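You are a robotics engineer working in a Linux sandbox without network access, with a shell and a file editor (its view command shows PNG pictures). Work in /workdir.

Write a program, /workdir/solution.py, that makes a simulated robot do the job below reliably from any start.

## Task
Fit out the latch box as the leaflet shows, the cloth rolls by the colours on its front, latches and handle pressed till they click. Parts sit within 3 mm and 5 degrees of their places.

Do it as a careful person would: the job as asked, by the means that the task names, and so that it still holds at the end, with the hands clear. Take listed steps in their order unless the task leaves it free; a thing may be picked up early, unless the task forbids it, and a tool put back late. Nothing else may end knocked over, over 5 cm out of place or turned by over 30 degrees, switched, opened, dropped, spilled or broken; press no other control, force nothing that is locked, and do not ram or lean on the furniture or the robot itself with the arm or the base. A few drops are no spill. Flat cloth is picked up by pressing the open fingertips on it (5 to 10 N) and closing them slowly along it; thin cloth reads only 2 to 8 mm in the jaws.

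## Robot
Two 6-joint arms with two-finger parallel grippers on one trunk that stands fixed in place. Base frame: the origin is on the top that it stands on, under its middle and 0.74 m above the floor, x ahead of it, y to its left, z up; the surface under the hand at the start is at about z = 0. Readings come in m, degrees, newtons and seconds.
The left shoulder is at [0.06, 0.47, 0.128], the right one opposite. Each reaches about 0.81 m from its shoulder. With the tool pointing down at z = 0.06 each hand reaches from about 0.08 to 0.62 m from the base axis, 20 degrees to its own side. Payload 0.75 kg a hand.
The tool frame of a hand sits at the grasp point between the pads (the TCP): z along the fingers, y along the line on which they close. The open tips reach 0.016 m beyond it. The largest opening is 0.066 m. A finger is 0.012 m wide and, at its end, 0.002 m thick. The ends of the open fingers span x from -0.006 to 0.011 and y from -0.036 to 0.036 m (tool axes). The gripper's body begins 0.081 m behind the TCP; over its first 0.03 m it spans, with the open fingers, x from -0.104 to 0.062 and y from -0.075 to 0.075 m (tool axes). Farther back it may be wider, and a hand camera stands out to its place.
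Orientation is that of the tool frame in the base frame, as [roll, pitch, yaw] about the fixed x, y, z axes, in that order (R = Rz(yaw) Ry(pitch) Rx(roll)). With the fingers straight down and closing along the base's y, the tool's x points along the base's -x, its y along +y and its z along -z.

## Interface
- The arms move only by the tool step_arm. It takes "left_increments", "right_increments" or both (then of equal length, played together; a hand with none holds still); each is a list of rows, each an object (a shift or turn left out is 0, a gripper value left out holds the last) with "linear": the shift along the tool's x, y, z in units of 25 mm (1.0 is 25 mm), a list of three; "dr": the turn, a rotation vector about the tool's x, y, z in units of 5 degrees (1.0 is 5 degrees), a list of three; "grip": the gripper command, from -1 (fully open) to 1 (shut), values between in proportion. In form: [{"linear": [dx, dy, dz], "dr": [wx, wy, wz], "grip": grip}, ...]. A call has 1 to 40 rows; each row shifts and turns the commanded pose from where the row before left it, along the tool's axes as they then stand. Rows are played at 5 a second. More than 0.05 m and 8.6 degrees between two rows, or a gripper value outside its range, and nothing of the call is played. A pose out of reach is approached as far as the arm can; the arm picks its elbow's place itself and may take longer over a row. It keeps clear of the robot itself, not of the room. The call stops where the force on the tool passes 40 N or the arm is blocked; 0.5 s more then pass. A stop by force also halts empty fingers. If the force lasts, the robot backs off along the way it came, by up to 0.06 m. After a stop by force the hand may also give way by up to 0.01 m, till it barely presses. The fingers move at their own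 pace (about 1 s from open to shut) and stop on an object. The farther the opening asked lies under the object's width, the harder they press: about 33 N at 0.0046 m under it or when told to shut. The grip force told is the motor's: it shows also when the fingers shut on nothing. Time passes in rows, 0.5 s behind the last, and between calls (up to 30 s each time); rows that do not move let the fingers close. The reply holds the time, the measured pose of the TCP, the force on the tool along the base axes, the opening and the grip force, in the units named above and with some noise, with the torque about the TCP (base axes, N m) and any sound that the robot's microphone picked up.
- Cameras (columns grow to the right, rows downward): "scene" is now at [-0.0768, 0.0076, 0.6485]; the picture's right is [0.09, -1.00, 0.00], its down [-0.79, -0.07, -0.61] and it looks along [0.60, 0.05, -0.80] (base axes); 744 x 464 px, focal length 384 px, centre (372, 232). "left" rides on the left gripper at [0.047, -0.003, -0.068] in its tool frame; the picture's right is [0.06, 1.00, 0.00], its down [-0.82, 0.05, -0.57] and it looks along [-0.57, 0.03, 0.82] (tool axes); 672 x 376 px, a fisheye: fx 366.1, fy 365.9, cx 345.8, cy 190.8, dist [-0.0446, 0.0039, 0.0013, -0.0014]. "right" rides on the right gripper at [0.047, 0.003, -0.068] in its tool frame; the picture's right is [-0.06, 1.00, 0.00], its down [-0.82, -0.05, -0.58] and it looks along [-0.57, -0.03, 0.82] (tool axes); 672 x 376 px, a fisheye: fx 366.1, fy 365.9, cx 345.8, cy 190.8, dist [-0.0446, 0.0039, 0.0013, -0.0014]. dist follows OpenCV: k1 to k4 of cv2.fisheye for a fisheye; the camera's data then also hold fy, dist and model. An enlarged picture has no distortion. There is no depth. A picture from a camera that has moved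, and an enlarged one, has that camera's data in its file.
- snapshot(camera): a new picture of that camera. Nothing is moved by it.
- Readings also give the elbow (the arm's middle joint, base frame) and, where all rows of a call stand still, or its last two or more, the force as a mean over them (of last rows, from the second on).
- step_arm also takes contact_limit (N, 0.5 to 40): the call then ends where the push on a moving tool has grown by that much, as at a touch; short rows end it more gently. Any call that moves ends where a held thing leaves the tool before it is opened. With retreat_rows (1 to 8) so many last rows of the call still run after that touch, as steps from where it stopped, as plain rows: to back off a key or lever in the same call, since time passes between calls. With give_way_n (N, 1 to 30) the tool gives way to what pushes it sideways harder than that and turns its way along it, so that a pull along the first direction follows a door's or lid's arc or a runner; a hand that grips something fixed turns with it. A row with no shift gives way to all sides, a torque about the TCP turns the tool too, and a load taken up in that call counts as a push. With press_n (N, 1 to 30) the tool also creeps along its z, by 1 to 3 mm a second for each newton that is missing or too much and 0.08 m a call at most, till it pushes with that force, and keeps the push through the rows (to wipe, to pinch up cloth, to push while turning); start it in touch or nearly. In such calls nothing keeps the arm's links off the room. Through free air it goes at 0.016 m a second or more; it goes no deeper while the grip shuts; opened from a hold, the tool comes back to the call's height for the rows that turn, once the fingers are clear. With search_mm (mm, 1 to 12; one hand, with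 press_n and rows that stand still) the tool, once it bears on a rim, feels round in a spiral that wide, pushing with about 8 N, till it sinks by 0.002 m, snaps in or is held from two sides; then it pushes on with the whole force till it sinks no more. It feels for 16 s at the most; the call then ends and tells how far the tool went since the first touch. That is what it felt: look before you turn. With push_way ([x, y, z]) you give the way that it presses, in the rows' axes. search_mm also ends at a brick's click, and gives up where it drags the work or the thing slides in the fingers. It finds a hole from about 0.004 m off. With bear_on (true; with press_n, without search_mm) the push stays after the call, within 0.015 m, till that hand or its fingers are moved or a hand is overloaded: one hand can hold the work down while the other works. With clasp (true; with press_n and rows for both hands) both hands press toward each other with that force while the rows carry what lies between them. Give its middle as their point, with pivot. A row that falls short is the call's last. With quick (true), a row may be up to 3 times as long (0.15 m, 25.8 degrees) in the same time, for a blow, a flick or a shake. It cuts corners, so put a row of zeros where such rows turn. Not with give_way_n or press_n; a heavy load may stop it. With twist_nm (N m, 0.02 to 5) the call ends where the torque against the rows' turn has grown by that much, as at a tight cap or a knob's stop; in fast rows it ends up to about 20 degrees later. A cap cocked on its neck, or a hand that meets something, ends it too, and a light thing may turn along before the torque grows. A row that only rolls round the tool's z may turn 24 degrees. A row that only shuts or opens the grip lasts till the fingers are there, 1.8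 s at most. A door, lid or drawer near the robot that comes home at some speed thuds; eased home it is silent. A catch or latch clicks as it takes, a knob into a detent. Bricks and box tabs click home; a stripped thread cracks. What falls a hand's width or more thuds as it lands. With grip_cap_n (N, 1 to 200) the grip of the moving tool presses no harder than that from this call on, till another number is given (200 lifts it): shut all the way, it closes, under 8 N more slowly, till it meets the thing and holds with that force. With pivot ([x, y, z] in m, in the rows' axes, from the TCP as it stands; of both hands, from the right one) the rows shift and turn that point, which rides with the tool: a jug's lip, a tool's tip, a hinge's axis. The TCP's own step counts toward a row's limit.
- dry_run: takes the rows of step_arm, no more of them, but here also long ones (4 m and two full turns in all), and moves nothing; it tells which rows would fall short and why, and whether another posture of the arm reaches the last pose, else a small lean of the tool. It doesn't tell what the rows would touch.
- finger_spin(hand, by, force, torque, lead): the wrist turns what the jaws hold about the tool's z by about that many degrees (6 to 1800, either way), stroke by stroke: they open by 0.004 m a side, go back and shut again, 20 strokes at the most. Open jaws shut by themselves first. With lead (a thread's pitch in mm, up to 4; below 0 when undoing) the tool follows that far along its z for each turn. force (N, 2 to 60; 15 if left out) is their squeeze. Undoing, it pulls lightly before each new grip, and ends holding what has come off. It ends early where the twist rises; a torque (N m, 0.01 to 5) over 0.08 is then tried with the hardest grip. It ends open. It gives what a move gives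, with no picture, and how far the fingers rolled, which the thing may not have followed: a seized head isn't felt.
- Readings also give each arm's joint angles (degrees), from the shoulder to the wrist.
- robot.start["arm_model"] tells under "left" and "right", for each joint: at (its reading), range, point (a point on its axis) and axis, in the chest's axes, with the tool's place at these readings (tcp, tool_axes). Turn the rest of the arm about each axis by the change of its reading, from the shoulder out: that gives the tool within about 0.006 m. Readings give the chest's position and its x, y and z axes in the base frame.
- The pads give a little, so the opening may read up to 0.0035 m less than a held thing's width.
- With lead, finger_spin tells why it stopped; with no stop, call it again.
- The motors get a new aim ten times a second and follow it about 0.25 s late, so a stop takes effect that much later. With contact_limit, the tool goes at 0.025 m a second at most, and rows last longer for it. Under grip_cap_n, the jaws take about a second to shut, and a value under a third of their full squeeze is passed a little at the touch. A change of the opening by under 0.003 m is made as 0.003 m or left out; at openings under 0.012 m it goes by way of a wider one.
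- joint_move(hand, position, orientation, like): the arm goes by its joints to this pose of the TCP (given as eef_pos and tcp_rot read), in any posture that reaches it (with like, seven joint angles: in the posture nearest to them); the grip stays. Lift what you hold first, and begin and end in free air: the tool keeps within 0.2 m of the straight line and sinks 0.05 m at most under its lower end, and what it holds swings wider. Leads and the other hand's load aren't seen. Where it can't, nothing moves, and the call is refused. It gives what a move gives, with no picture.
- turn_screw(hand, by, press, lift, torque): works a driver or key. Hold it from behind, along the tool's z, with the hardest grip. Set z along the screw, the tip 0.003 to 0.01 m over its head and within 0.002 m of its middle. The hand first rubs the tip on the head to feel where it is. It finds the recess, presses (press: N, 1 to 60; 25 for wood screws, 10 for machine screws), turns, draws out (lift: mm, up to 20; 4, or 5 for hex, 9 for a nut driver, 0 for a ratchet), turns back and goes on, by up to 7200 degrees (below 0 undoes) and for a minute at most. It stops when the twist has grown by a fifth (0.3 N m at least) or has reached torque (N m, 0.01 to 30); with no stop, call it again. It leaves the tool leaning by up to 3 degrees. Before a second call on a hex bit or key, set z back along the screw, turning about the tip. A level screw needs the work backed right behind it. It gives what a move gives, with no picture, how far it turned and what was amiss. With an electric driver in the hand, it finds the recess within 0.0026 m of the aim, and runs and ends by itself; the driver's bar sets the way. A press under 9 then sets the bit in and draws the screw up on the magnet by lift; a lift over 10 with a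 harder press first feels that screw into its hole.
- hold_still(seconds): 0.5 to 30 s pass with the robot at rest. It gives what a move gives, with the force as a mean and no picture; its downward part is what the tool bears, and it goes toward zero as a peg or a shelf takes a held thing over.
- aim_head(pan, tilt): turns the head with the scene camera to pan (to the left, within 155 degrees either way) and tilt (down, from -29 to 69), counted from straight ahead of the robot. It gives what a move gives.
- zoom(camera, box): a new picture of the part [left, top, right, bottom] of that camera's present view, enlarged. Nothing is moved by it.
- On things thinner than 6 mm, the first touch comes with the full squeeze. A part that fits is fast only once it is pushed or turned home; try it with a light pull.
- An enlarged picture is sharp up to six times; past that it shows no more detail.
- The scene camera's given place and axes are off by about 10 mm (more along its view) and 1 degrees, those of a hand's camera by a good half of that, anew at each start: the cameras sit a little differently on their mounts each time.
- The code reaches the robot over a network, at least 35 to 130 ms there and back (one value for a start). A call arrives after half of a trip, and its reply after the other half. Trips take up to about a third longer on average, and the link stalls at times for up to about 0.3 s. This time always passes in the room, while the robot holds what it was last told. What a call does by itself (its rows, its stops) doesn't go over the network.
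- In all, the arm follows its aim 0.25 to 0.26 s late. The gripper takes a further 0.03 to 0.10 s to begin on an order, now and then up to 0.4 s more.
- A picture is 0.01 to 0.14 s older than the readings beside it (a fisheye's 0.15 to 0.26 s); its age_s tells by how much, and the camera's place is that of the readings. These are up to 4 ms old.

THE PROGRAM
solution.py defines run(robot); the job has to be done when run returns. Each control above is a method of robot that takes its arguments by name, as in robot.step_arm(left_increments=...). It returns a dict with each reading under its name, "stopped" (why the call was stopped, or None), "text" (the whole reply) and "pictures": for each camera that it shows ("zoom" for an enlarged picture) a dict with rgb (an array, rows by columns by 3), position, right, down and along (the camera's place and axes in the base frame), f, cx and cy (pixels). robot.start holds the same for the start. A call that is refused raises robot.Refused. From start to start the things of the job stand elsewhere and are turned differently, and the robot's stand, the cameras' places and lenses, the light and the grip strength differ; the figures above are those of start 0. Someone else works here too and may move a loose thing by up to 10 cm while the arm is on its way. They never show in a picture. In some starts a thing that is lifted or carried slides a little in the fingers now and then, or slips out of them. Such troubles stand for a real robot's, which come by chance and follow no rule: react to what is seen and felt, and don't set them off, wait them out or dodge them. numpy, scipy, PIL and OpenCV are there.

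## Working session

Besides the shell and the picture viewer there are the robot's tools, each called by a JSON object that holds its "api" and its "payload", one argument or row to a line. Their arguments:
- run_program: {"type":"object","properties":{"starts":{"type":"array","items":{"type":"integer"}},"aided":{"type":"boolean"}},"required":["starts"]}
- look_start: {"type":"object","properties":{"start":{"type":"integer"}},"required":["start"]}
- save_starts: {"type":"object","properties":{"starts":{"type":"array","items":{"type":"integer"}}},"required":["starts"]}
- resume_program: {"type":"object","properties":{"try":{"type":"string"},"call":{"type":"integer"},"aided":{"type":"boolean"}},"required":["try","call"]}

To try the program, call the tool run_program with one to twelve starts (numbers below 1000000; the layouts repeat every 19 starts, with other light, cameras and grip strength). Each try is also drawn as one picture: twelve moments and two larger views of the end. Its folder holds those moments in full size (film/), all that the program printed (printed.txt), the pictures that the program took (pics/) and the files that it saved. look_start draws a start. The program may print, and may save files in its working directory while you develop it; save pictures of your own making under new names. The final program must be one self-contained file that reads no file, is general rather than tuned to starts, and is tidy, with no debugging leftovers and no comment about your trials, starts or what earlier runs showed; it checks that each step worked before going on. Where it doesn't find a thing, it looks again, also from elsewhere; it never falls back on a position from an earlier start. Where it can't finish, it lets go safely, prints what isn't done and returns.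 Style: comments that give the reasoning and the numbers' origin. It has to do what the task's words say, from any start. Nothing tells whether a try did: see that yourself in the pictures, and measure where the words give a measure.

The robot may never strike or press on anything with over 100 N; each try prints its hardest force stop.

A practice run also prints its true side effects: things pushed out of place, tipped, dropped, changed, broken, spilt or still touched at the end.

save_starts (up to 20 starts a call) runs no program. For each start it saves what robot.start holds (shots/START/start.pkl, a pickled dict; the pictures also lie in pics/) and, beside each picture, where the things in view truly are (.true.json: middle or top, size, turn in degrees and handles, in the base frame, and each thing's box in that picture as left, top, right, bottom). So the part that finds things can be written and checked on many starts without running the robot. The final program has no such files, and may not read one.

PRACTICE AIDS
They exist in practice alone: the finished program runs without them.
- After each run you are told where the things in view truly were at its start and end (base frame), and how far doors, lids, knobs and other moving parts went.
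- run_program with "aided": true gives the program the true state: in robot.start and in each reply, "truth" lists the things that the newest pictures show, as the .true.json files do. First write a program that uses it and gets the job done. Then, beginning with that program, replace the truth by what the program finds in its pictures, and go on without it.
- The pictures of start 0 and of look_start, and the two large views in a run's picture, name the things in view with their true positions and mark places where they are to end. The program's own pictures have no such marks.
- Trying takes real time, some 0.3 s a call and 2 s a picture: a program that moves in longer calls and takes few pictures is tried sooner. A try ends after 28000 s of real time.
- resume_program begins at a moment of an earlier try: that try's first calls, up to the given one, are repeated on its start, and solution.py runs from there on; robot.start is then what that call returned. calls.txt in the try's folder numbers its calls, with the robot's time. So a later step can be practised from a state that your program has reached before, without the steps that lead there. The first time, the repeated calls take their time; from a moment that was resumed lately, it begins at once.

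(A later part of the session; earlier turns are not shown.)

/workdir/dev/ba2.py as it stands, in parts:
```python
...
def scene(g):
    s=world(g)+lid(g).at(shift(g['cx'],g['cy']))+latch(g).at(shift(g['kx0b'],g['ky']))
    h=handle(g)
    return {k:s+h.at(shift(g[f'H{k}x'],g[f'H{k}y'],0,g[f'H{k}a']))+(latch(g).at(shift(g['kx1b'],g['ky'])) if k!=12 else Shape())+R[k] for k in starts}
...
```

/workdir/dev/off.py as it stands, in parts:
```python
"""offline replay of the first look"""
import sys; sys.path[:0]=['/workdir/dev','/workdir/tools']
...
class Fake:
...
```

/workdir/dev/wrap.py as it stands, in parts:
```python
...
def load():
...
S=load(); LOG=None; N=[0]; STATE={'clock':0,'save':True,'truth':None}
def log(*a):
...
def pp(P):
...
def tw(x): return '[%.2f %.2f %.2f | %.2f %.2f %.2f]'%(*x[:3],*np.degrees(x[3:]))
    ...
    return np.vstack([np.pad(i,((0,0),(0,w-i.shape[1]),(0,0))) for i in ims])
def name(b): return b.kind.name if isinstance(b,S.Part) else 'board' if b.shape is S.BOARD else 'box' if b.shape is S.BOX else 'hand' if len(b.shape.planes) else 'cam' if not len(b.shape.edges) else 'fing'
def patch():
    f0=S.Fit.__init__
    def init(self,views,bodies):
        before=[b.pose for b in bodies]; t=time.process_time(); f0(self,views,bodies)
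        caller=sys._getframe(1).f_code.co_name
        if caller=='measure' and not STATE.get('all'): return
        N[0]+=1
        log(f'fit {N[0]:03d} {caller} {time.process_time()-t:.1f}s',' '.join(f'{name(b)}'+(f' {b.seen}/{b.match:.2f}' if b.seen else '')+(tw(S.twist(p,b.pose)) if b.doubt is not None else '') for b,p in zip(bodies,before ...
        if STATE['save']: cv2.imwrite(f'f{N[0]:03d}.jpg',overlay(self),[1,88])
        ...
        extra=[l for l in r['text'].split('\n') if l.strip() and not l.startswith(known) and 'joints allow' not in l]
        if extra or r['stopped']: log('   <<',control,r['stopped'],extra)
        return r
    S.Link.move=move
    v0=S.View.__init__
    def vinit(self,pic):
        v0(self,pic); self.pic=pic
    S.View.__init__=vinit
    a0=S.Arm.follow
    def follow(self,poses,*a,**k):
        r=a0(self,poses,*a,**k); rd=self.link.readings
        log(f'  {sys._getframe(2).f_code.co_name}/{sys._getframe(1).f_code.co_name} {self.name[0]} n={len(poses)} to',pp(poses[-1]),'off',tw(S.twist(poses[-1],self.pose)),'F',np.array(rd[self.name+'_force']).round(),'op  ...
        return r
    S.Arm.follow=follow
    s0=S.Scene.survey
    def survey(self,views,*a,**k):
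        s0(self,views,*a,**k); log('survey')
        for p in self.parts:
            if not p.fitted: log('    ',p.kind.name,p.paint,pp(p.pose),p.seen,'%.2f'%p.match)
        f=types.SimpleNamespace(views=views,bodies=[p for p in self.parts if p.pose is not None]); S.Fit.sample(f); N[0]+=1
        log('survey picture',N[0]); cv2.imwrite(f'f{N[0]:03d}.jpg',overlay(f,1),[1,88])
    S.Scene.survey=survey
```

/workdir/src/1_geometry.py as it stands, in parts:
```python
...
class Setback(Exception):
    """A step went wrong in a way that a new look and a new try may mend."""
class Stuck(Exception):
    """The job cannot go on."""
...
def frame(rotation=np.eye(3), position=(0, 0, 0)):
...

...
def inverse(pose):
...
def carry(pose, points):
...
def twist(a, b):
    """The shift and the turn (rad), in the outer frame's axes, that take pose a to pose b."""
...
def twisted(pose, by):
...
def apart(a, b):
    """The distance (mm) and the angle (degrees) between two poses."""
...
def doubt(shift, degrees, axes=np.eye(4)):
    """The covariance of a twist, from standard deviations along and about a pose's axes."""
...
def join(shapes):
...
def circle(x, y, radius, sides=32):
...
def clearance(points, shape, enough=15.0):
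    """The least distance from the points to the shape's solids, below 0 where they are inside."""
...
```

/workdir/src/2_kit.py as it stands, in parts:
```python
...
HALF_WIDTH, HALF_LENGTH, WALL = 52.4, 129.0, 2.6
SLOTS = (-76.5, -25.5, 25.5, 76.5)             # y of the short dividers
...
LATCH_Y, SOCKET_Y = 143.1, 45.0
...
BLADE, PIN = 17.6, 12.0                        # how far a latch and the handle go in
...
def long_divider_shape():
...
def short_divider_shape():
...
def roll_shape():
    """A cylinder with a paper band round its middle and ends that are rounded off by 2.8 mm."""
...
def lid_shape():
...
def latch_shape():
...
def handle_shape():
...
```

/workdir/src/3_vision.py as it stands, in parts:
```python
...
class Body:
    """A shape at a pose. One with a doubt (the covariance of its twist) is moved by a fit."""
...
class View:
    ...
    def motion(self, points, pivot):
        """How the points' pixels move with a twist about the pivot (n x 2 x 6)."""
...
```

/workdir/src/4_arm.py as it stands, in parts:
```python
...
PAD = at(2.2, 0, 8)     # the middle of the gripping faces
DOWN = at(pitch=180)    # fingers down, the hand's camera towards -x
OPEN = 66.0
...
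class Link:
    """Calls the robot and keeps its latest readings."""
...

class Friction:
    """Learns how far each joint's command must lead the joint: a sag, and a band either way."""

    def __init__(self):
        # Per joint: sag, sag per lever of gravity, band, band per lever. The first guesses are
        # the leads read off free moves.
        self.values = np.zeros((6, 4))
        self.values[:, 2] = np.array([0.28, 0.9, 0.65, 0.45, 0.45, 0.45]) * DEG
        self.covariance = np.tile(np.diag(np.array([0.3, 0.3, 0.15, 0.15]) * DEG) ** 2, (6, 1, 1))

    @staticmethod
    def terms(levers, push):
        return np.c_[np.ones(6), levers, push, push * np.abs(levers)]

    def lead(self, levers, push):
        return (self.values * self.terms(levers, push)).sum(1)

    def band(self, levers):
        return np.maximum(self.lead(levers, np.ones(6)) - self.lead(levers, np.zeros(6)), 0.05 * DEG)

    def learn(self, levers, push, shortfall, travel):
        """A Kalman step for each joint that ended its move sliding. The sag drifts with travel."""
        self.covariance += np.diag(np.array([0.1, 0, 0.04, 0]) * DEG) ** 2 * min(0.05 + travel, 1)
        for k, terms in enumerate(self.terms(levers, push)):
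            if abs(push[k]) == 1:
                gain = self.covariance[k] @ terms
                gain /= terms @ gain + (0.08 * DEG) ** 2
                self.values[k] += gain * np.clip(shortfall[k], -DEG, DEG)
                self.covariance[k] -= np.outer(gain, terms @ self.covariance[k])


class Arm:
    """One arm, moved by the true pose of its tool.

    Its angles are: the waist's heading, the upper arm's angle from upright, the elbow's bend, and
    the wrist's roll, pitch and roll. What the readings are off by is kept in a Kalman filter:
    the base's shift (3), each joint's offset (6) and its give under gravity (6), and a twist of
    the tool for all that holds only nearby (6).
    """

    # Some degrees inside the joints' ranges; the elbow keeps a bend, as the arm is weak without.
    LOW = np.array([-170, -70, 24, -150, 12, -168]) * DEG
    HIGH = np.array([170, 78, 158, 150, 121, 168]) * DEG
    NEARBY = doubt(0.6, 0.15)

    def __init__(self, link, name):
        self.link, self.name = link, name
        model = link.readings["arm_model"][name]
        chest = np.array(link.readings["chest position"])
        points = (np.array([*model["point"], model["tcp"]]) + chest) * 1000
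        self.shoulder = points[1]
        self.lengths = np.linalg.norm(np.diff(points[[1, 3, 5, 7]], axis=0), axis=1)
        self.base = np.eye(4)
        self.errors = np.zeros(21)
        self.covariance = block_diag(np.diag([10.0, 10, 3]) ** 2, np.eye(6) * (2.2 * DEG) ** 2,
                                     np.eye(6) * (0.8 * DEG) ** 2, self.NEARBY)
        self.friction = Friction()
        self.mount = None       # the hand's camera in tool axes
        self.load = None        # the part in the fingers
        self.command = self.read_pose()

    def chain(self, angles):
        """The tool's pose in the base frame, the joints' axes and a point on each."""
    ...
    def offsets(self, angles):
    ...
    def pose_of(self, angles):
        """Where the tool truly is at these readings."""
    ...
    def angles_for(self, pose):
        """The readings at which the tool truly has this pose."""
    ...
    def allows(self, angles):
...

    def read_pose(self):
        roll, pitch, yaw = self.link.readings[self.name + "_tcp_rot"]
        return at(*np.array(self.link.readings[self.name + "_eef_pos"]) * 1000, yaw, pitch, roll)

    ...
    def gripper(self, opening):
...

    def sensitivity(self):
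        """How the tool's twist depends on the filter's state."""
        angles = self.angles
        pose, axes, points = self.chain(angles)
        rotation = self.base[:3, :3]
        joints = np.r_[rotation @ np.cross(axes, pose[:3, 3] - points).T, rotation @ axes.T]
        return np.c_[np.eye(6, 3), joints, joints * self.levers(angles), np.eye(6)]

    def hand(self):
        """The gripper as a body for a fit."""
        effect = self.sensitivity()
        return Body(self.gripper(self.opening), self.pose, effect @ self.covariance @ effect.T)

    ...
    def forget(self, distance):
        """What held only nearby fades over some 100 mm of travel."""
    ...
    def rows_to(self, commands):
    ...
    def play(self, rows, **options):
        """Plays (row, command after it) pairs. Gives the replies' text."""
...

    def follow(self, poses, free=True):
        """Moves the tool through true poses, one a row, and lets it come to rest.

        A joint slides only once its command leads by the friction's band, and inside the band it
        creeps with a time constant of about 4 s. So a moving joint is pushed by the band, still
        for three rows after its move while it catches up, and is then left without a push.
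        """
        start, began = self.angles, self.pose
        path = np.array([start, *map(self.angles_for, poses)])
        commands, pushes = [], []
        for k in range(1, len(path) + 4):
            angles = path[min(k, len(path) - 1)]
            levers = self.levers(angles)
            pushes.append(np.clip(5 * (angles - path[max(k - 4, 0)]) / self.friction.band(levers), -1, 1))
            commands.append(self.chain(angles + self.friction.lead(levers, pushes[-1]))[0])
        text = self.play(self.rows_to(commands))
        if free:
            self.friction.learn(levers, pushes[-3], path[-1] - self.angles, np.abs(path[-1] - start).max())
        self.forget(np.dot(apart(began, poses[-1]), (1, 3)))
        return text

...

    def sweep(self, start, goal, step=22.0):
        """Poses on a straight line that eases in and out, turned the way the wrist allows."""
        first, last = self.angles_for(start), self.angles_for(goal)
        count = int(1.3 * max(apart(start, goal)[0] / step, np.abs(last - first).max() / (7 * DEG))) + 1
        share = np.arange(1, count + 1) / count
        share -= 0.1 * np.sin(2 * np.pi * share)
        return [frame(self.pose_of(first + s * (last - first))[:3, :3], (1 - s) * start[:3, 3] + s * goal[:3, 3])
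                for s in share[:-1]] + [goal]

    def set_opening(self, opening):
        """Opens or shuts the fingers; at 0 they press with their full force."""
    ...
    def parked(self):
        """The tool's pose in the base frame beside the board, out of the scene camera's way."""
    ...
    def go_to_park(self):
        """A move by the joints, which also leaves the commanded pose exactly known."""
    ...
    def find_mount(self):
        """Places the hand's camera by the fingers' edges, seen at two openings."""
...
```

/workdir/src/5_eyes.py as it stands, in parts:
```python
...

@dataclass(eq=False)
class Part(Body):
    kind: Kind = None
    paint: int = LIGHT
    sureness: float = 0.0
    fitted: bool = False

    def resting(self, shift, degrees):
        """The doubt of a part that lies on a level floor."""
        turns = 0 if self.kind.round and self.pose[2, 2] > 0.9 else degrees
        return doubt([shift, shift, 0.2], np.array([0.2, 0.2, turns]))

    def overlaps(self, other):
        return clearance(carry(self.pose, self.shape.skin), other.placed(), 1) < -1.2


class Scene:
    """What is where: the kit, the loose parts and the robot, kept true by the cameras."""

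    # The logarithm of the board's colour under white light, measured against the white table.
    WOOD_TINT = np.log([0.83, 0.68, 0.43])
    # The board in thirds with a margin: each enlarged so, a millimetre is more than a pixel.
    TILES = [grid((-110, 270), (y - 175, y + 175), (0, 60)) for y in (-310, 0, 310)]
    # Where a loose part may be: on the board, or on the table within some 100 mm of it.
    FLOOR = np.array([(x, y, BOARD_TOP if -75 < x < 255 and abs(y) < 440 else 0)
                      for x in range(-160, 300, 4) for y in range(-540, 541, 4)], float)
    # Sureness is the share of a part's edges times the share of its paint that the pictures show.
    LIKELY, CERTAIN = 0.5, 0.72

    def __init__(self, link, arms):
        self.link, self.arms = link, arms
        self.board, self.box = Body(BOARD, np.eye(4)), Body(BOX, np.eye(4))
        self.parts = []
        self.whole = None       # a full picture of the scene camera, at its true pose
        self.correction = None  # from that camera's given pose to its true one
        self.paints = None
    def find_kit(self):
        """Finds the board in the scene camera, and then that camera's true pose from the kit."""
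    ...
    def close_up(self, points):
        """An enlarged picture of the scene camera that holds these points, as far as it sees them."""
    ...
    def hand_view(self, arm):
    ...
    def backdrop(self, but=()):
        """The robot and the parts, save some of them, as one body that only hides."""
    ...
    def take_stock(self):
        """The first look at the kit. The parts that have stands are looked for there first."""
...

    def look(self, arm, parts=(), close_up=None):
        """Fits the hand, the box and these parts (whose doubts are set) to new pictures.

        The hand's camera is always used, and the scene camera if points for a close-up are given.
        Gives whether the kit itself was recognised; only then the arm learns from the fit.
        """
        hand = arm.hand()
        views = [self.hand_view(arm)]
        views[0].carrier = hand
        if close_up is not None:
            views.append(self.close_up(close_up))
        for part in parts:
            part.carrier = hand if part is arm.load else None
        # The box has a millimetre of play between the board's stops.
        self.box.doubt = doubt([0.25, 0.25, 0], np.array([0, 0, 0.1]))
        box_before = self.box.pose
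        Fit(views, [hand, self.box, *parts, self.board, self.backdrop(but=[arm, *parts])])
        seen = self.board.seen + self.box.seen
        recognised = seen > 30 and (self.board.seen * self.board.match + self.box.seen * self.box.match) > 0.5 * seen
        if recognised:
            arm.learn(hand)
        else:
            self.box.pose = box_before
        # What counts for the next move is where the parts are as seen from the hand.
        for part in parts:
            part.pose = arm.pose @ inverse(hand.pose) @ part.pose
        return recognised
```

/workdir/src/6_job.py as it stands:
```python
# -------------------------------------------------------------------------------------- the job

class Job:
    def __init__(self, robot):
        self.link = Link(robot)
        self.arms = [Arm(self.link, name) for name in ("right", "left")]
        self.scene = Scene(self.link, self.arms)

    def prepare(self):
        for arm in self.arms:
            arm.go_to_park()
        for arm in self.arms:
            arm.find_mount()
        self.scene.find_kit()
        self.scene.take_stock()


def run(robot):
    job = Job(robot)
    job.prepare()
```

```bash
cd /workdir && python - <<'E'
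p='src/4_arm.py'; s=open(p).read()
a=s.index('class Friction'); b=s.index('class Arm')
s=s[:a]+'''class Friction:
    """Learns how far each joint's command must lead the joint: a sag, and a band either way."""

    def __init__(self):
        # Per joint: sag, sag per lever of gravity, and band. The first guesses are the leads
        # read off free moves.
        self.values = np.c_[np.zeros(6), (0, 0.75, 0.33, 0.3, 0.3, 0), (0.22, 0.95, 0.62, 0.2, 0.3, 0.33)] * DEG
        self.covariance = np.tile(np.diag(np.array([0.2, 0.15, 0.1]) * DEG) ** 2, (6, 1, 1))

    @staticmethod
    def terms(levers, push):
        return np.c_[np.ones(6), levers, push]

    def lead(self, levers, push):
        return (self.values * self.terms(levers, push)).sum(1)

    def learn(self, levers, push, shortfall, travel):
        """A Kalman step per joint; one that was not sliding tells little. The sag drifts with travel."""
        self.covariance += np.diag(np.array([0.1, 0, 0.05]) * DEG) ** 2 * min(0.12 + travel, 1)
        for k, terms in enumerate(self.terms(levers, push)):
            gain = self.covariance[k] @ terms
            gain /= terms @ gain + ((0.09 if abs(push[k]) == 1 else 0.25) * DEG) ** 2
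            self.values[k] += gain * np.clip(shortfall[k], -0.6 * DEG, 0.6 * DEG)
            self.covariance[k] -= np.outer(gain, terms @ self.covariance[k])


'''+s[b:]
a=s.index('    def follow'); b=s.index('    def sweep')
s=s[:a]+'''    def drive(self, path, free=True, force=0.0):
        """Moves the joints through angles, one set a row, and lets them come to rest.

        A joint slides only once its command leads by the friction's band. So a moving joint is
        pushed by the band, still for two rows while it catches up, and is then left without a
        push. `free` says that nothing touches the tool; `force` (N) presses it down on the way.
        """
        began, path = self.pose, np.array([self.angles, *path])
        commands, pushes = [], []
        for k in range(1, len(path) + 3):
            angles = path[min(k, len(path) - 1)]
            levers = self.levers(angles)
            pushes.append(np.clip((angles - path[max(k - 3, 0)]) / (0.08 * DEG), -1, 1))
            lead = self.friction.lead(levers, pushes[-1])
            lead -= force * min(k / (len(path) - 1), 1) * self.motion(angles)[2] / 1000 / self.STIFFNESS
            commands.append(self.chain(angles + lead)[0])
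        text = self.play(self.rows_to(commands))
        if free:
            self.friction.learn(levers, pushes[-3], path[-1] - self.angles, np.abs(path[-1] - path[0]).max())
        self.forget(np.dot(apart(began, self.pose), (1, 3)))
        return text

    def follow(self, poses, free=True):
        return self.drive([self.angles_for(pose) for pose in poses], free)

    def glide(self, goal, step=8.0, free=True):
        """A straight move at no more than `step` mm a row."""
        start = self.pose
        count = int(np.max(np.divide(apart(start, goal), (step, 3)))) + 1
        return self.follow([twisted(start, twist(start, goal) * k / count) for k in range(1, count + 1)], free)

    def nudge(self, point, shift, free=True):
        """Shifts a point (tool axes) by the three big joints; the wrist moves in jerks of 0.4 degrees."""
        angles = self.angles
        change = np.r_[np.linalg.solve(self.motion(angles, point)[:3, :3], shift), 0, 0, 0]
        count = int(np.linalg.norm(shift) / 2) + 2
        return self.drive(angles + np.outer(np.arange(1, count + 1) / count, change), free)

    def settle(self, goal, point, within):
        """Brings a point (tool axes) to within so many mm, sideways, of where the goal puts it."""
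        for _ in range(7):
            shift = carry(goal, point) - carry(self.pose, point)
            if np.greater(apart(self.pose, goal), (5, 0.9)).any():
                self.glide(goal)
            elif np.linalg.norm(shift * [1, 1, 0.4]) > within:
                self.nudge(point, shift)
            else:
                return

'''+s[b:]
a=s.index('    def sensitivity'); b=s.index('    def hand(')
s=s[:a]+'''    def motion(self, angles, point=(0, 0, 0)):
        """The twist of the tool about one of its points per radian of each joint (6 x 6)."""
        pose, axes, points = self.chain(angles + self.offsets(angles))
        rotation = self.base[:3, :3]
        return np.r_[rotation @ np.cross(axes, carry(pose, point) - points).T, rotation @ axes.T]

    def sensitivity(self):
        """How the tool's twist depends on the filter's state."""
        joints = self.motion(self.angles)
        return np.c_[np.eye(6, 3), joints, joints * self.levers(self.angles), np.eye(6)]

'''+s[b:]
s=s.replace('''    NEARBY = doubt(0.6, 0.15)
''','''    NEARBY = doubt(0.6, 0.15)
    STIFFNESS = np.array([150, 150, 150, 150, 150, 150])  # N m per radian
''')
s=s.replace('''        self.load = None        # the part in the fingers
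''','''        self.load = None        # the part in the fingers,
        self.grip = None        # and its pose in tool axes
''')
s=s.replace('''    def read_pose(self):''','''    def effort(self, pose):
        """A cost for a nearly straight elbow and a much rolled wrist; infinite out of reach."""
        angles = self.angles_for(pose)
        if not self.allows(angles):
            return np.inf
        _, _, bend, forearm_roll, _, tool_roll = angles / DEG
        return (max(52 - bend, 0) / 14) ** 2 + (forearm_roll / 80) ** 2 + (tool_roll / 130) ** 2

    def read_pose(self):''')
open(p,'w').write(s)

p='src/2_kit.py'; s=open(p).read()
a=s.index('@dataclass(eq=False)\nclass Kind'); 
s=s[:a]+'''@dataclass(eq=False)
class Kind:
    name: str
    shape: Shape
    spots: list    # points that show the part's paint from any side, the first of them from all
    rests: list    # the poses in which it can lie on a level floor, upright first
    grips: list    # each a frame for the pads (closing along y, hand towards z) and the width there
    entry: float   # how far over its place it first meets its guides
    play: float    # how far off sideways the guides still take it in
    round: bool = False

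    def twins(self):
        """The turns that leave the part looking the same."""
        return [at(yaw=a) for a in range(0, 360, 15 if self.round else 180)]


def grid(xs, ys, zs):
    return list(itertools.product(xs, ys, zs))


LONG = Kind("long divider", long_divider_shape(), grid([0], (0, -115, -51, 51, 115), (52, 42, 58)),
            [at(), at(-31, 0, 1.5, pitch=90)], [(at(0, 0, 50, yaw=90), 3)], 69.5, 1.2)
SHORT = Kind("short divider", short_divider_shape(), grid((12, -12, -42, 42), [0], (52, 42, 58)),
             [at(), at(0, 31, 1.5, roll=90)], [(at(x, 0, 51), 3) for x in (-24, 24)], 69.5, 1.2)
ROLL = Kind("cloth roll", roll_shape(), [(0, 0, 84), *((*p, 86) for p in circle(0, 0, 16, 8)), (0, 0, 72)],
            [at(), at(-44, 0, 21.5, pitch=90)], [(at(0, 0, 80), 43)], 69.5, 2.0, round=True)
LID = Kind("lid", lid_shape(), grid((0, -8, 8), (0, -28, 28), [48]) + grid((-18, 18), (-150, 150), [12]),
           [at()], [(at(0, 0, 47.5, yaw=90), 23.8)], 28.5, 0.6)
LATCH = Kind("latch", latch_shape(), grid((0, -17, 17), [0], (30, 22, 38)),
             [at(), at(0, 29.5, 8, roll=90)], [(at(0, 0, 33), 16), (at(0, 0, 34, yaw=90), 43.8)], BLADE, 0.6)
HANDLE = Kind("handle", handle_shape(), grid([0], (0, -25, 25, -48, 48), [43]) + grid([0], (-45, 45), [24]),
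              [at(), at(-42, 0, 7.7, pitch=90)], [(at(0, 0, 45, yaw=90), 15.4)], PIN, 0.6)


'''
open(p,'w').write(s)

p='src/5_eyes.py'; s=open(p).read()
s=s.replace('''        for part in parts:
            part.carrier = hand if part is arm.load else None
''','''        for part in parts:
            part.carrier = hand if part is arm.load else None
''')
open(p,'w').write(s)
E
cat > src/6_plan.py <<'E'
# ------------------------------------------------------------------------------------- planning

APPROACH = 40.0  # the hand looks at a part from this far back along its fingers
LEANS = (0, 12, -12, 24, -24, 35, -35, 45, -45, 55, -55)


@dataclass(eq=False)
class Hold:
    pose: np.ndarray  # of the tool, in the part's frame
    width: float
    cost: float

    @property
    def opening(self):
        """The fingers pass the part with 5 mm on either side."""
        return min(self.width + 10, OPEN)


def holds_of(kind):
    """Leaning about the line on which the fingers close lengthens the reach, at some cost."""
    return [Hold(grip @ DOWN @ at(pitch=-lean) @ inverse(PAD), width, ((lean - 6) / 28) ** 2)
            for grip, width in kind.grips for lean in LEANS]


@dataclass(eq=False)
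class Transfer:
    """One pick and put. Both poses are turned, as the part's symmetry allows, to suit the hold."""
    arm: Arm
    hold: Hold
    source: np.ndarray
    target: np.ndarray
    cost: float


class Planner:
    def __init__(self, scene):
        self.scene = scene

    def best_twin(self, arm, part, pose, hold, rise, obstacles):
        """The cheapest way for a hold to meet the part at a pose and lift it by `rise`."""
        options = []
        for twin in part.kind.twins():
            tool = pose @ twin @ hold.pose
            cost = arm.effort(tool)
            if cost < np.inf:
                cost = max(cost, arm.effort(tool @ at(z=-APPROACH)), arm.effort(at(z=rise) @ tool))
                options.append((cost, pose @ twin))
        skin, best = arm.gripper(hold.opening).skin, (np.inf, None)
        for cost, turned in sorted(options, key=lambda option: option[0]):
            if cost >= best[0]:
                break
            room = min(clearance(carry(turned @ hold.pose @ at(z=-back), skin), obstacles, 6) for back in (0, 15))
            if room > 0.5:
                best = min(best, (cost + (6 - room) ** 2 / 5, turned), key=lambda option: option[0])
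        return best

    def transfer(self, part, source, target):
        """The best way to take the part from one pose to another with one hand, or None."""
        best = None
        for arm in self.scene.arms:
            obstacles = self.scene.obstacles(arm, but=[part])
            for hold in holds_of(part.kind):
                cost, poses = hold.cost, []
                for pose in (source, target):
                    if cost < (best.cost if best else np.inf):
                        more, turned = self.best_twin(arm, part, pose, hold, self.rise(part, pose), obstacles)
                        cost, poses = cost + more, poses + [turned]
                if cost < (best.cost if best else np.inf):
                    best = Transfer(arm, hold, *poses, cost)
        return best

    def rise(self, part, pose):
        """How far straight up the part goes to be free of its stand or guides, with 10 mm to spare."""
        on_box = abs(pose[0, 3]) < HALF_WIDTH and abs(pose[1, 3]) < LATCH_Y + 10
        return 10 + (part.kind.entry if on_box else 18)

    def route(self, arm, goal):
        """Poses that take the tool and its load to the goal, over all that is in the way."""
        skin = arm.gripper(arm.opening).skin
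        if arm.load:
            skin = np.r_[skin, carry(arm.grip, arm.load.shape.skin)]
        obstacles, start = self.scene.obstacles(arm, but=[arm.load]), arm.pose
        wanted = min(clearance(carry(pose, skin), obstacles) for pose in (start, goal)) - 1.5
        line = [start] + arm.sweep(start, goal)
        best = (min(wanted, 3.0), None)
        # The level part begins and ends over the ends of the way or, to stay in reach, further in.
        for extra, (first, last) in itertools.product((0, 20, 40, 60, 85, 115), ((0, 1), (0, .7), (.3, 1), (.3, .7))):
            height = max(start[2, 3], goal[2, 3]) + extra
            vias = [line[round(share * (len(line) - 1))] for share in (first, last)]
            stops = [start, *(at(z=height - via[2, 3]) @ via for via in vias), goal]
            if max(map(arm.effort, stops[1:3])) == np.inf:
                continue
            poses = [pose for a, b in zip(stops, stops[1:]) if b is goal or sum(apart(a, b)) > 1
                     for pose in arm.sweep(a, b)]
            room = np.inf
            for k, pose in enumerate(poses):
                # Away from both ends the full room is asked for, not just what the ends have.
                near = min(apart(pose, start)[0], apart(pose, goal)[0])
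                asked = min(wanted + near / 5, 12)
                room = min(room, clearance(carry(pose, skin), obstacles) - asked + 12)
                if room < best[0] or arm.effort(pose) == np.inf:
                    break
            else:
                best = (room, poses)
                if room >= 12:
                    break
        if best[1] is None:
            raise Setback("no clear way was found for the hand")
        return best[1]


E
git mv src/6_job.py src/7_job.py 2>/dev/null || mv src/6_job.py src/7_job.py
cat > /tmp/t5.py <<'E'
import sys; sys.path.insert(0,'/workdir/dev')
from off import *
at=S.at
for run in sys.argv[1].split(','):
    L=Fake(run); arms=[S.Arm(L,h) for h in('right','left')]; sc=S.Scene(L,arms); sc.find_kit(); sc.take_stock(); pl=S.Planner(sc)
    for a in arms: a.mount=S.frame(np.array([[0,-.82,-.57],[1,0,0],[0,-.57,.82]]),(47,0,-68))
    print(run)
    P=lambda k:[p for p in sc.parts if p.kind is k and p.pose is not None]
    jobs=[(P(S.LONG)[0],at(0,0,12.5))]+[(p,at(0,y,12.5)) for p,y in zip(P(S.SHORT),S.SLOTS[::-1])]
    for c,y in enumerate(S.COLUMNS): jobs+=[(p,at(x,y,12.5)) for p,x in zip([p for p in P(S.ROLL) if p.paint==c],S.ROWS)]
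    jobs+=[(P(S.LID)[0],at(0,0,72.7))]+[(p,at(0,y,67.8)) for p,y in zip(P(S.LATCH),(143.1,-143.1))]+[(P(S.HANDLE)[0],at(0,0,110.5))]
    for p,g in jobs:
        t=time.time(); T=pl.transfer(p,p.pose,g)
        if T is None: print('  ',p.kind.name,'NONE',pp(g))
        else: print('  ',p.kind.name,T.arm.name,'cost %.1f'%T.cost,pp(T.source@T.hold.pose),pp(T.target@T.hold.pose),np.degrees(T.arm.angles_for(at(z=pl.rise(p,g))@T.target@T.hold.pose)).round(),'%.1fs'%(time.time()-t))
        p.pose=g
E
python /tmp/t5.py 008_start4,008_start7 & python /tmp/t5.py 008_start10 > /tmp/o2; wait; cat /tmp/o2
```

```text
008_start4
   long divider right cost 1.0 (214.9 -306.3 68.2 | -180.0 24.0 -90.1) (-0.0 -1.2 70.7 | -180.0 24.0 -90.0) [ 71.  43.  50.   9.  64. -22.] 0.1s
   short divider NONE (0.0 76.5 12.5 | 0.0 0.0 0.0)
   short divider NONE (0.0 25.5 12.5 | 0.0 0.0 0.0)
   short divider right cost 4.1 (-23.6 -295.2 69.3 | -180.0 12.0 -179.9) (-23.5 -25.5 71.8 | 180.0 12.0 180.0) [ 79.  55.  27. -12.  96.  77.] 0.3s
   short divider right cost 0.7 (-22.0 -340.2 69.0 | -180.0 0.0 -180.0) (-21.8 -76.5 71.5 | 180.0 0.0 180.0) [73. 43. 47. -0. 90. 73.] 0.1s
   cloth roll left cost 1.3 (201.9 225.5 98.2 | 180.0 24.1 165.0) (24.7 -101.1 100.7 | 180.0 24.0 135.0) [-72.  28.  69.  12.  62. -31.] 0.7s
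   cloth roll left cost 2.0 (126.5 224.9 98.3 | 179.9 12.0 150.0) (-25.9 -102.3 100.8 | 180.0 12.0 45.0) [-69.  36.  54. -11.  85.  66.] 0.8s
   cloth roll left cost 1.3 (95.8 344.3 98.2 | 179.9 24.0 180.0) (24.7 -50.1 100.7 | 180.0 24.0 135.0) [-70.  19.  82.  12.  58. -29.] 0.9s
   cloth roll left cost 2.1 (49.5 395.2 98.3 | -180.0 12.0 -180.0) (-25.9 -51.3 100.8 | 180.0 12.0 45.0) [-67.  26.  69. -11.  80.  70.] 0.9s
   cloth roll left cost 1.3 (-29.0 226.0 98.2 | 179.8 24.0 134.9) (24.7 0.9 100.7 | 180.0 24.0 135.0) [-67.  10.  93.  11.  55. -27.] 0.8s
   cloth roll left cost 2.1 (178.7 340.4 98.3 | 180.0 12.1 180.0) (-25.9 -0.3 100.8 | 180.0 12.0 45.0) [-64.  17.  81. -12.  78.  73.] 0.9s
   cloth roll left cost 1.3 (201.9 395.4 98.2 | 180.0 24.0 180.0) (24.7 51.9 100.7 | 180.0 24.0 135.0) [-63.   1. 102.   9.  54. -22.] 0.8s
   cloth roll left cost 2.1 (124.6 395.1 98.2 | -180.0 24.0 -180.0) (-26.5 51.9 100.7 | 180.0 24.0 135.0) [-73.  -2. 106.  13.  56. -33.] 0.9s
   cloth roll left cost 2.0 (47.9 225.7 98.2 | 179.9 24.0 149.9) (24.7 102.9 100.7 | 180.0 24.0 135.0) [-58.  -7. 110.   7.  53. -16.] 0.9s
   cloth roll left cost 2.1 (-24.3 395.3 97.3 | 179.9 -12.0 -180.0) (-22.9 99.3 99.9 | 180.0 -12.0 135.0) [-60.  11.  90.  -3.  91. -15.] 0.9s
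   lid left cost 0.2 (175.0 -2.2 65.4 | -179.9 0.0 89.9) (-0.0 -2.2 128.2 | 180.0 0.0 90.0) [-66.  23.  76.  -0.  82.  24.] 0.1s
   latch NONE (0.0 143.1 67.8 | 0.0 0.0 0.0)
   handle right cost 1.2 (115.6 -331.0 63.2 | -180.0 24.0 -177.5) (-0.0 -1.2 163.7 | -180.0 24.0 -90.0) [ 71.  43.  43.   8.  71. -21.] 0.1s
008_start7
   long divider right cost 0.3 (214.9 -302.8 68.0 | -179.9 0.0 -90.0) (0.0 2.2 70.5 | -180.0 0.0 -90.0) [ 69.  40.  52.   0.  88. -20.] 0.0s
   short divider right cost 5.4 (22.6 -205.1 69.2 | -180.0 24.0 -180.0) (22.8 76.5 71.7 | 180.0 24.0 180.0) [ 78.  57.  26. -23.  92.  76.] 0.3s
   short divider right cost 0.8 (-21.9 -250.1 69.0 | -180.0 -0.0 -180.0) (-21.8 25.5 71.5 | 180.0 0.0 180.0) [72. 44. 45. -0. 91. 73.] 0.1s
   short divider right cost 0.4 (26.1 -295.1 69.0 | -180.0 -0.0 -179.9) (26.2 -25.5 71.5 | 180.0 0.0 180.0) [65. 37. 57. -0. 86. 66.] 0.1s
   short divider right cost 0.3 (26.1 -340.1 69.0 | -180.0 -0.0 -180.0) (26.2 -76.5 71.5 | 180.0 0.0 180.0) [62. 27. 72. -0. 81. 63.] 0.1s
   cloth roll left cost 2.4 (124.0 227.2 97.8 | 179.9 35.0 134.9) (23.6 -100.0 100.3 | 180.0 35.0 135.0) [-76.  43.  48.  20.  59. -36.] 0.6s
   cloth roll left cost 3.3 (200.6 226.6 97.8 | 179.9 35.0 150.0) (-27.6 -100.0 100.3 | 180.0 35.0 135.0) [-82.  41.  53.  23.  60. -43.] 0.8s
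   cloth roll left cost 1.3 (47.7 395.7 98.2 | 180.0 24.0 165.0) (24.7 -50.1 100.7 | 180.0 24.0 135.0) [-73.  39.  52.  12.  68. -29.] 0.6s
   cloth roll left cost 2.2 (124.8 310.9 98.2 | 179.9 24.0 150.0) (-26.5 -50.1 100.7 | 180.0 24.0 135.0) [-79.  35.  57.  14.  67. -36.] 0.7s
   cloth roll left cost 1.3 (-28.8 226.2 98.2 | 179.8 24.0 119.9) (24.7 0.9 100.7 | 180.0 24.0 135.0) [-71.  28.  69.  11.  62. -29.] 0.9s
   cloth roll left cost 2.1 (203.6 310.1 98.3 | 179.9 12.1 150.0) (-25.9 -0.3 100.8 | 180.0 12.0 45.0) [-68.  37.  53. -11.  86.  68.] 0.8s
   cloth roll left cost 1.3 (201.9 395.6 98.2 | 180.0 24.0 165.0) (24.7 51.9 100.7 | 180.0 24.0 135.0) [-68.  19.  81.  11.  58. -27.] 0.7s
   cloth roll left cost 2.1 (126.5 395.2 98.3 | 180.0 12.0 165.0) (-25.9 50.7 100.8 | 180.0 12.0 45.0) [-65.  27.  68. -11.  81.  72.] 0.8s
   cloth roll left cost 2.4 (-46.4 423.3 97.3 | 179.9 -12.0 165.0) (22.9 99.3 99.9 | 180.0 -12.0 45.0) [-67.  28.  67.  11.  90.  68.] 1.0s
   cloth roll left cost 2.2 (36.6 224.5 97.3 | 179.8 -12.0 135.0) (-22.9 99.3 99.9 | 180.0 -12.0 135.0) [-66.  29.  65.  -4.  97. -20.] 1.2s
   lid right cost 0.7 (175.0 -1.2 65.6 | 179.9 24.0 -90.1) (-0.0 -1.2 128.4 | -180.0 24.0 -90.0) [ 65.  24.  77.  11.  57. -28.] 0.1s
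   latch NONE (0.0 143.1 67.8 | 0.0 0.0 0.0)
   latch right cost 2.0 (59.7 -399.5 52.3 | -180.0 12.0 -90.2) (0.0 -142.6 110.1 | -180.0 12.0 -90.0) [ 58.   9. 100.   7.  61. -34.] 0.2s
   handle NONE (0.0 0.0 110.5 | 0.0 0.0 0.0)
008_start10
   long divider right cost 0.4 (215.1 -302.8 68.0 | -180.0 0.0 -90.0) (0.0 2.2 70.5 | -180.0 0.0 -90.0) [ 67.  30.  68.   0.  82. -22.] 0.0s
   short divider right cost 0.7 (-21.9 -205.1 69.0 | -180.0 -0.0 -180.0) (-21.8 76.5 71.5 | 180.0 0.0 180.0) [73. 44. 46. -0. 90. 73.] 0.1s
   short divider right cost 0.4 (26.1 -250.1 69.0 | -180.0 -0.0 -180.0) (26.2 25.5 71.5 | 180.0 0.0 180.0) [66. 36. 58. -0. 86. 66.] 0.1s
   short divider right cost 0.3 (26.1 -295.1 69.0 | -180.0 -0.0 -180.0) (26.2 -25.5 71.5 | 180.0 0.0 180.0) [63. 27. 73. -0. 80. 63.] 0.1s
   short divider right cost 0.3 (26.1 -340.2 69.0 | -180.0 0.0 180.0) (26.2 -76.5 71.5 | 180.0 0.0 180.0) [59. 19. 84. -0. 77. 60.] 0.1s
   cloth roll right cost 5.2 (124.6 220.2 96.4 | -179.9 55.1 -104.9) (29.3 -105.7 98.9 | 180.0 55.0 -45.0) [  31.   18.   96.   53.   86. -118.] 0.9s
   cloth roll left cost 5.3 (199.5 227.4 97.2 | 179.9 45.0 150.0) (-28.5 -99.1 99.7 | 180.0 45.0 135.0) [-85.  48.  44.  33.  55. -51.] 0.9s
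   cloth roll left cost 2.4 (46.5 396.8 97.8 | 179.9 35.0 150.0) (23.6 -49.0 100.3 | 180.0 35.0 135.0) [-77.  43.  49.  20.  59. -37.] 0.7s
   cloth roll left cost 3.8 (95.7 344.5 98.2 | 180.0 24.1 180.0) (-26.5 -50.1 100.7 | 180.0 24.0 135.0) [-80.  48.  36.  14.  76. -36.] 0.8s
   cloth roll left cost 1.3 (-28.9 226.3 98.2 | 179.8 24.0 119.9) (24.7 0.9 100.7 | 180.0 24.0 135.0) [-73.  38.  53.  12.  68. -30.] 0.7s
   cloth roll left cost 2.2 (202.1 311.0 98.2 | 179.9 24.0 150.0) (-26.5 0.9 100.7 | 180.0 24.0 135.0) [-79.  35.  57.  14.  68. -37.] 0.7s
   cloth roll left cost 1.3 (201.9 395.8 98.2 | 180.0 24.0 165.0) (24.7 51.9 100.7 | 180.0 24.0 135.0) [-71.  28.  69.  12.  62. -30.] 0.6s
   cloth roll left cost 2.1 (126.4 395.1 98.3 | 180.0 12.0 150.0) (-25.9 50.7 100.8 | 180.0 12.0 45.0) [-68.  36.  53. -11.  86.  67.] 0.9s
   cloth roll left cost 2.1 (-29.1 396.3 98.2 | 179.9 24.0 135.0) (24.7 102.9 100.7 | 180.0 24.0 135.0) [-69.  19.  82.  11.  58. -28.] 0.8s
   cloth roll left cost 2.2 (50.7 221.9 97.3 | 179.9 -12.0 120.0) (-22.9 99.3 99.9 | 180.0 -12.0 135.0) [-69.  39.  50.  -5. 103. -24.] 1.5s
   lid right cost 0.2 (175.1 0.7 65.7 | 179.9 12.0 -90.0) (0.0 0.5 128.5 | -180.0 12.0 -90.0) [ 65.  22.  78.   5.  70. -26.] 0.0s
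   latch right cost 8.2 (-20.3 -399.5 52.3 | 180.0 12.0 -90.0) (0.0 143.6 110.1 | -180.0 12.0 -90.0) [ 71.  53.  33.   4.  82. -18.] 0.2s
   latch right cost 2.1 (59.8 -396.2 51.4 | -180.0 -12.0 -90.0) (-0.0 -146.9 109.2 | 180.0 -12.0 90.0) [ 53.  -0. 110.   8.  61. 140.] 0.2s
   handle right cost 0.4 (100.2 -245.0 62.9 | 180.0 -0.0 137.1) (0.0 2.2 163.5 | -180.0 0.0 -90.0) [ 67.  29.  63.   0.  88. -22.] 0.0s
```

```bash
cd /workdir && python - <<'E'
p='src/5_eyes.py'; s=open(p).read()
a=s.index('    def look(')
s=s[:a]+'''    def look(self, arm, parts=(), close_up=None):
        """Fits the hand, the box and these parts (whose doubts are set) to new pictures.

        The hand's camera is always used, and the scene camera if points for a close-up are given.
        Gives whether the kit itself was recognised; only then the arm learns from the fit.
        """
        hand = arm.hand()
        views = [self.hand_view(arm)]
        views[0].carrier = hand
        if close_up is not None:
            views.append(self.close_up(close_up))
        for part in parts:
            part.carrier = hand if part is arm.load else None
        # The box may have a little play between the board's stops.
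        self.box.doubt = doubt([0.2, 0.2, 0], np.array([0, 0, 0.08]))
        box_before = self.box.pose
        loose = [part for part in self.parts if not (part.fitted or part.pose is None or part in parts)]
        landmarks = [self.box, self.board, *(Body(part.shape, part.pose) for part in loose)]
        Fit(views, [hand, *landmarks, *parts, self.backdrop(but=[arm, *parts, *loose])])
        seen = sum(body.seen for body in landmarks)
        recognised = seen > 100 and sum(body.seen * body.match for body in landmarks) > 0.5 * seen
        if recognised:
            arm.learn(hand)
        else:
            self.box.pose = box_before
        # What counts for the next move is where the parts are as seen from the hand.
        for part in parts:
            part.pose = arm.pose @ inverse(hand.pose) @ part.pose
        return recognised


'''
open(p,'w').write(s)
p='src/6_plan.py'; s=open(p).read()
s=s.replace("((lean - 6) / 28) ** 2","((lean - 6) / 24) ** 2")
open(p,'w').write(s)
E
cat > src/7_job.py <<'E'
# -------------------------------------------------------------------------------------- the job

class Job:
    # Where each hand looks at the kit before it works: x, y towards its side, z, heading inwards.
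    LOOKOUTS = [(60, 240, 235, 90), (-40, 130, 215, 45), (-30, 310, 200, 15), (110, 330, 190, 60), (0, 200, 230, 70)]

    def __init__(self, robot):
        self.link = Link(robot)
        self.arms = [Arm(self.link, name) for name in ("right", "left")]
        self.scene = Scene(self.link, self.arms)
        self.planner = Planner(self.scene)

    def prepare(self):
        for arm in self.arms:
            arm.go_to_park()
        for arm in self.arms:
            arm.find_mount()
        self.scene.find_kit()
        self.scene.take_stock()
        for arm in self.arms[::-1]:
            self.calibrate(arm)
            self.park(arm)

    def calibrate(self, arm):
        """Learns the arm's errors from high up, where some centimetres of them do no harm."""
        side, good = np.sign(arm.shoulder[1]), 0
        for x, y, z, heading in self.LOOKOUTS:
            pose = at(x, side * y, z, yaw=-side * heading) @ DOWN
            if good < 4 and arm.effort(pose) < np.inf:
                arm.follow(arm.sweep(arm.pose, pose))
                good += self.scene.look(arm)
        if good < 3:
            raise Stuck(f"the {arm.name} hand's camera does not recognise the kit")

    def travel(self, arm, goal):
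        arm.follow(self.planner.route(arm, goal))

    def park(self, arm):
        if apart(arm.pose, arm.base @ arm.parked())[0] > 60:
            self.travel(arm, arm.base @ arm.parked())

    def see_resting(self, arm, part):
        part.doubt = part.resting(1.5, 1.5)
        self.scene.look(arm, [part])
        if part.match < 0.45:
            raise Setback(f"the {part.kind.name} is no longer where it was")

    def see_held(self, arm, part, around=None):
        """Finds the part in the fingers; if it is not as it was, once more with room for a slide."""
        for shift, degrees in (((1.5, 0.4, 2), (0.7, 1.5, 0.7)), ((6, 0.7, 8), (1.5, 8, 1.5))):
            part.pose, part.doubt = arm.pose @ arm.grip, None
            pad = arm.pose @ PAD
            lever = np.eye(6)
            lever[:3, 3:] = np.cross(pad[:3, 3] - part.pose[:3, 3], np.eye(3)).T
            part.doubt = lever @ doubt(np.array(shift), np.array(degrees), pad) @ lever.T
            self.scene.look(arm, [part], around)
            if part.match > 0.5:
                arm.grip = inverse(arm.pose) @ part.pose
                return
        raise Setback(f"the {part.kind.name} is not seen in the fingers")

    def pick(self, part, transfer):
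        arm, hold = transfer.arm, transfer.hold
        part.pose = transfer.source
        for other in self.arms:
            if other is not arm:
                self.park(other)
        arm.set_opening(hold.opening)
        self.travel(arm, part.pose @ hold.pose @ at(z=-APPROACH))
        self.see_resting(arm, part)
        arm.settle(part.pose @ hold.pose @ at(z=-22), PAD[:3, 3], 1.2)
        arm.glide(part.pose @ hold.pose)
        self.see_resting(arm, part)
        arm.settle(part.pose @ hold.pose, PAD[:3, 3], 0.8)
        arm.set_opening(0)
        if not hold.width - 6 < arm.opening < hold.width + 2:
            raise Setback(f"the fingers missed the {part.kind.name}")
        arm.load, arm.grip = part, inverse(arm.pose) @ part.pose
        arm.grip[1, 3] = inverse(hold.pose)[1, 3]
        arm.glide(at(z=self.planner.rise(part, part.pose)) @ arm.pose, free=False)

    def height(self, arm, target):
        """How far the held part is over its place."""
        return (arm.pose @ arm.grip)[2, 3] - target[2, 3]

    def put(self, part, transfer):
        arm, target, kind = transfer.arm, transfer.target, part.kind
        entry = self.planner.rise(part, target) - 10

        def over(height):
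            return at(z=height) @ target @ inverse(arm.grip)

        around = np.r_[carry(target, part.shape.skin), carry(at(z=entry + 10) @ target, part.shape.skin)]
        around = np.r_[around - 25, around + 25]
        self.travel(arm, over(entry + 10))
        self.see_held(arm, part, around)
        arm.settle(over(entry + 4), arm.grip[:3, 3], kind.play)
        self.see_held(arm, part, around)
        arm.settle(over(entry + 3), arm.grip[:3, 3], 0.6 * kind.play)
        arm.nudge(arm.grip[:3, 3], over(entry - 5)[:3, 3] - arm.pose[:3, 3], free=False)
        self.see_held(arm, part, around)
        while self.height(arm, target) > 1:
            before = self.height(arm, target)
            arm.glide(over(max(before - 16, -1.5)), step=4, free=False)
            if before - self.height(arm, target) < 1:
                break
        self.see_held(arm, part, around)

    def release(self, part, transfer):
        arm = transfer.arm
        part.pose, arm.load = arm.pose @ arm.grip, None
        arm.set_opening(transfer.hold.opening)
        arm.glide(arm.pose @ at(z=-APPROACH), free=False)
        part.doubt = doubt(1.5, 1.5)
        self.scene.look(arm, [part])


def run(robot):
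    job = Job(robot)
    job.prepare()
E
python - <<'E'
p='/workdir/dev/wrap.py'; s=open(p).read()
a=s.index("    a0=S.Arm.follow"); b=s.index("    s0=S.Scene.survey")
s=s[:a]+'''    a0=S.Arm.drive
    def drive(self,path,*a,**k):
        try: return a0(self,path,*a,**k)
        finally:
            rd=self.link.readings; G=self.pose_of(path[-1]); f=sys._getframe(1); names=[]
            while f and len(names)<3:
                if f.f_code.co_name!='follow': names.append(f.f_code.co_name)
                f=f.f_back
            log('  '+'/'.join(names[::-1]),f'{self.name[0]} n={len(path)} to',pp(G),'off',tw(S.twist(G,self.pose)),'F',np.array(rd[self.name+'_force']).round(),'op %.1f'%self.opening,('load '+pp(self.pose@self.grip)) if self.load else '')
    S.Arm.drive=drive
    l0=S.Scene.look
    def look(self,arm,parts=(),*a,**k):
        r=l0(self,arm,parts,*a,**k)
        log('     look',r,'op %.1f'%arm.opening,*[p.kind.name+' '+pp(p.pose) for p in parts])
        return r
    S.Scene.look=look
'''+s[b:]
s=s.replace("for b,p in zip(bodies,before) if b.seen or b.doubt is not None))","for b,p in zip(bodies,before) if b.doubt is not None or b.seen and (name(b)=='board' or b.match<0.6)))")
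s=s.replace("def name(b): return","def name(b):\n    for k in (S.LONG,S.SHORT,S.ROLL,S.LID,S.LATCH,S.HANDLE):\n        if b.shape is k.shape: return k.name.split()[-1 if k is S.ROLL else 0]\n    return")
open(p,'w').write(s)
E
cat > solution.py <<'E'
import sys; sys.path.insert(0,'/workdir/dev')
from wrap import *
def run(robot):
    patch(); job=S.Job(robot); job.prepare(); sc=job.scene; at=S.at
    P=lambda k:[p for p in sc.parts if p.kind is k and p.pose is not None]
    jobs=[(P(S.LONG)[0],at(0,0,12.5))]+[(p,at(0,y,12.5)) for p,y in zip(P(S.SHORT),S.SLOTS[::-1])]
    for c,y in enumerate(S.COLUMNS): jobs+=[(p,at(x,y,12.5)) for p,x in zip([p for p in P(S.ROLL) if p.paint==c],S.ROWS)]
    jobs+=[(P(S.LID)[0],at(0,0,72.7))]
    try:
      for p,g in jobs:
        log('=====',p.kind.name,pp(g))
        T=job.planner.transfer(p,p.pose,sc.box.pose@g)
        job.pick(p,T); job.put(p,T); job.release(p,T); p.fitted=True
    except Exception: log(traceback.format_exc()); print(traceback.format_exc())
E
```

```text
(no output)
```

{"api": "run_program", "payload": {
  "starts": [0,10]
}}

```text
start 0: the program ran to its end; ended at 897 s after 529 calls; force stops 0; side effects: none; picture: runs/012_start0/film.png
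truly, at the start (base frame, m): long divider middle [0.456, -0.311, 0.041], turned -90.0 degrees; short divider middle [0.241, -0.211, 0.041], turned -90.0 degrees; short divider middle [0.241, -0.256, 0.041], turned -90.0 degrees; short divider middle [0.241, -0.301, 0.041], turned -90.0 degrees; short divider middle [0.241, -0.346, 0.041], turned -90.0 degrees; blue cloth roll middle [0.29, 0.219, 0.054], turned -90.0 degrees; blue cloth roll middle [0.213, 0.389, 0.054], turned -90.0 degrees; pink cloth roll middle [0.444, 0.389, 0.054], turned -90.0 degrees; pink cloth roll middle [0.367, 0.389, 0.054], turned -90.0 degrees; green cloth roll middle [0.213, 0.219, 0.054], turned -90.0 degrees; green cloth roll middle [0.444, 0.304, 0.054], turned -90.0 degrees; yellow cloth roll middle [0.355, 0.31, 0.054], turned 11.0 degrees; yellow cloth roll middle [0.29, 0.389, 0.054], turned -90.0 degrees; purple cloth roll middle [0.444, 0.219, 0.054], turned -90.0 degrees; purple cloth roll middle [0.367, 0.219, 0.054], turned -90.0 degrees; clear lid middle [0.416, -0.006, 0.035], turned -90.0 degrees
truly, at the end (base frame, m): long divider middle [0.241, -0.005, 0.045], turned -90.0 degrees; short divider middle [0.241, 0.071, 0.045], turned -90.0 degrees; short divider middle [0.241, 0.021, 0.045], turned -90.0 degrees; short divider middle [0.241, -0.031, 0.045], turned -91.0 degrees; short divider middle [0.241, -0.081, 0.045], turned -90.0 degrees; blue cloth roll middle [0.216, 0.095, 0.058], turned -90.0 degrees; blue cloth roll middle [0.267, 0.095, 0.058], turned -120.0 degrees; pink cloth roll middle [0.267, 0.046, 0.058], turned 149.0 degrees; pink cloth roll middle [0.217, 0.045, 0.058], turned 150.0 degrees; green cloth roll middle [0.267, -0.008, 0.058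], turned -75.0 degrees; green cloth roll middle [0.216, -0.007, 0.058], turned -105.0 degrees; yellow cloth roll middle [0.215, -0.056, 0.058], turned -4.0 degrees; yellow cloth roll middle [0.266, -0.057, 0.058], turned -105.0 degrees; purple cloth roll middle [0.215, -0.108, 0.058], turned -105.0 degrees; purple cloth roll middle [0.268, -0.11, 0.058], turned -90.0 degrees; clear lid middle [0.242, -0.006, 0.099], turned -90.0 degrees

start 10: the program ran to its end; ended at 870 s after 521 calls; force stops 0; side effects: none; picture: runs/012_start10/film.png
truly, at the start (base frame, m): long divider middle [0.456, -0.361, 0.041], turned -90.0 degrees; short divider middle [0.241, -0.261, 0.041], turned -90.0 degrees; short divider middle [0.241, -0.306, 0.041], turned -90.0 degrees; short divider middle [0.241, -0.351, 0.041], turned -90.0 degrees; short divider middle [0.241, -0.396, 0.041], turned -90.0 degrees; blue cloth roll middle [0.29, 0.169, 0.054], turned -90.0 degrees; blue cloth roll middle [0.213, 0.339, 0.054], turned -90.0 degrees; pink cloth roll middle [0.444, 0.339, 0.054], turned -90.0 degrees; pink cloth roll middle [0.367, 0.339, 0.054], turned -90.0 degrees; green cloth roll middle [0.213, 0.169, 0.054], turned -90.0 degrees; green cloth roll middle [0.444, 0.254, 0.054], turned -90.0 degrees; yellow cloth roll middle [0.338, 0.288, 0.054], turned -117.0 degrees; yellow cloth roll middle [0.29, 0.339, 0.054], turned -90.0 degrees; purple cloth roll middle [0.444, 0.169, 0.054], turned -90.0 degrees; purple cloth roll middle [0.367, 0.169, 0.054], turned -90.0 degrees; clear lid middle [0.416, -0.056, 0.035], turned -90.0 degrees
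truly, at the end (base frame, m): long divider middle [0.242, -0.055, 0.045], turned -90.0 degrees; short divider middle [0.241, 0.022, 0.045], turned -90.0 degrees; short divider middle [0.242, -0.029, 0.045], turned -90.0 degrees; short divider middle [0.242, -0.08, 0.045], turned -90.0 degrees; short divider middle [0.242, -0.131, 0.045], turned -90.0 degrees; blue cloth roll middle [0.217, 0.045, 0.058], turned -75.0 degrees; blue cloth roll middle [0.267, 0.046, 0.058], turned -90.0 degrees; pink cloth roll middle [0.267, -0.005, 0.058], turned -120.0 degrees; pink cloth roll middle [0.215, -0.004, 0.058], turned 165.0 degrees; green cloth roll middle [0.267, -0.056, 0.058], turned -60.0 degrees; green cloth roll middle [0.216, -0.057, 0.058], turned -105.0 degrees; yellow cloth roll middle [0.215, -0.106, 0.058], turned -148.0 degrees; yellow cloth roll middle [0.269, -0.108, 0.058], turned -102.0 degrees; purple cloth roll middle [0.268, -0.158, 0.058], turned -87.0 degrees; purple cloth roll middle [0.217, -0.159, 0.058], turned -105.0 degrees; clear lid middle [0.242, -0.055, 0.099], turned -90.0 degrees
```

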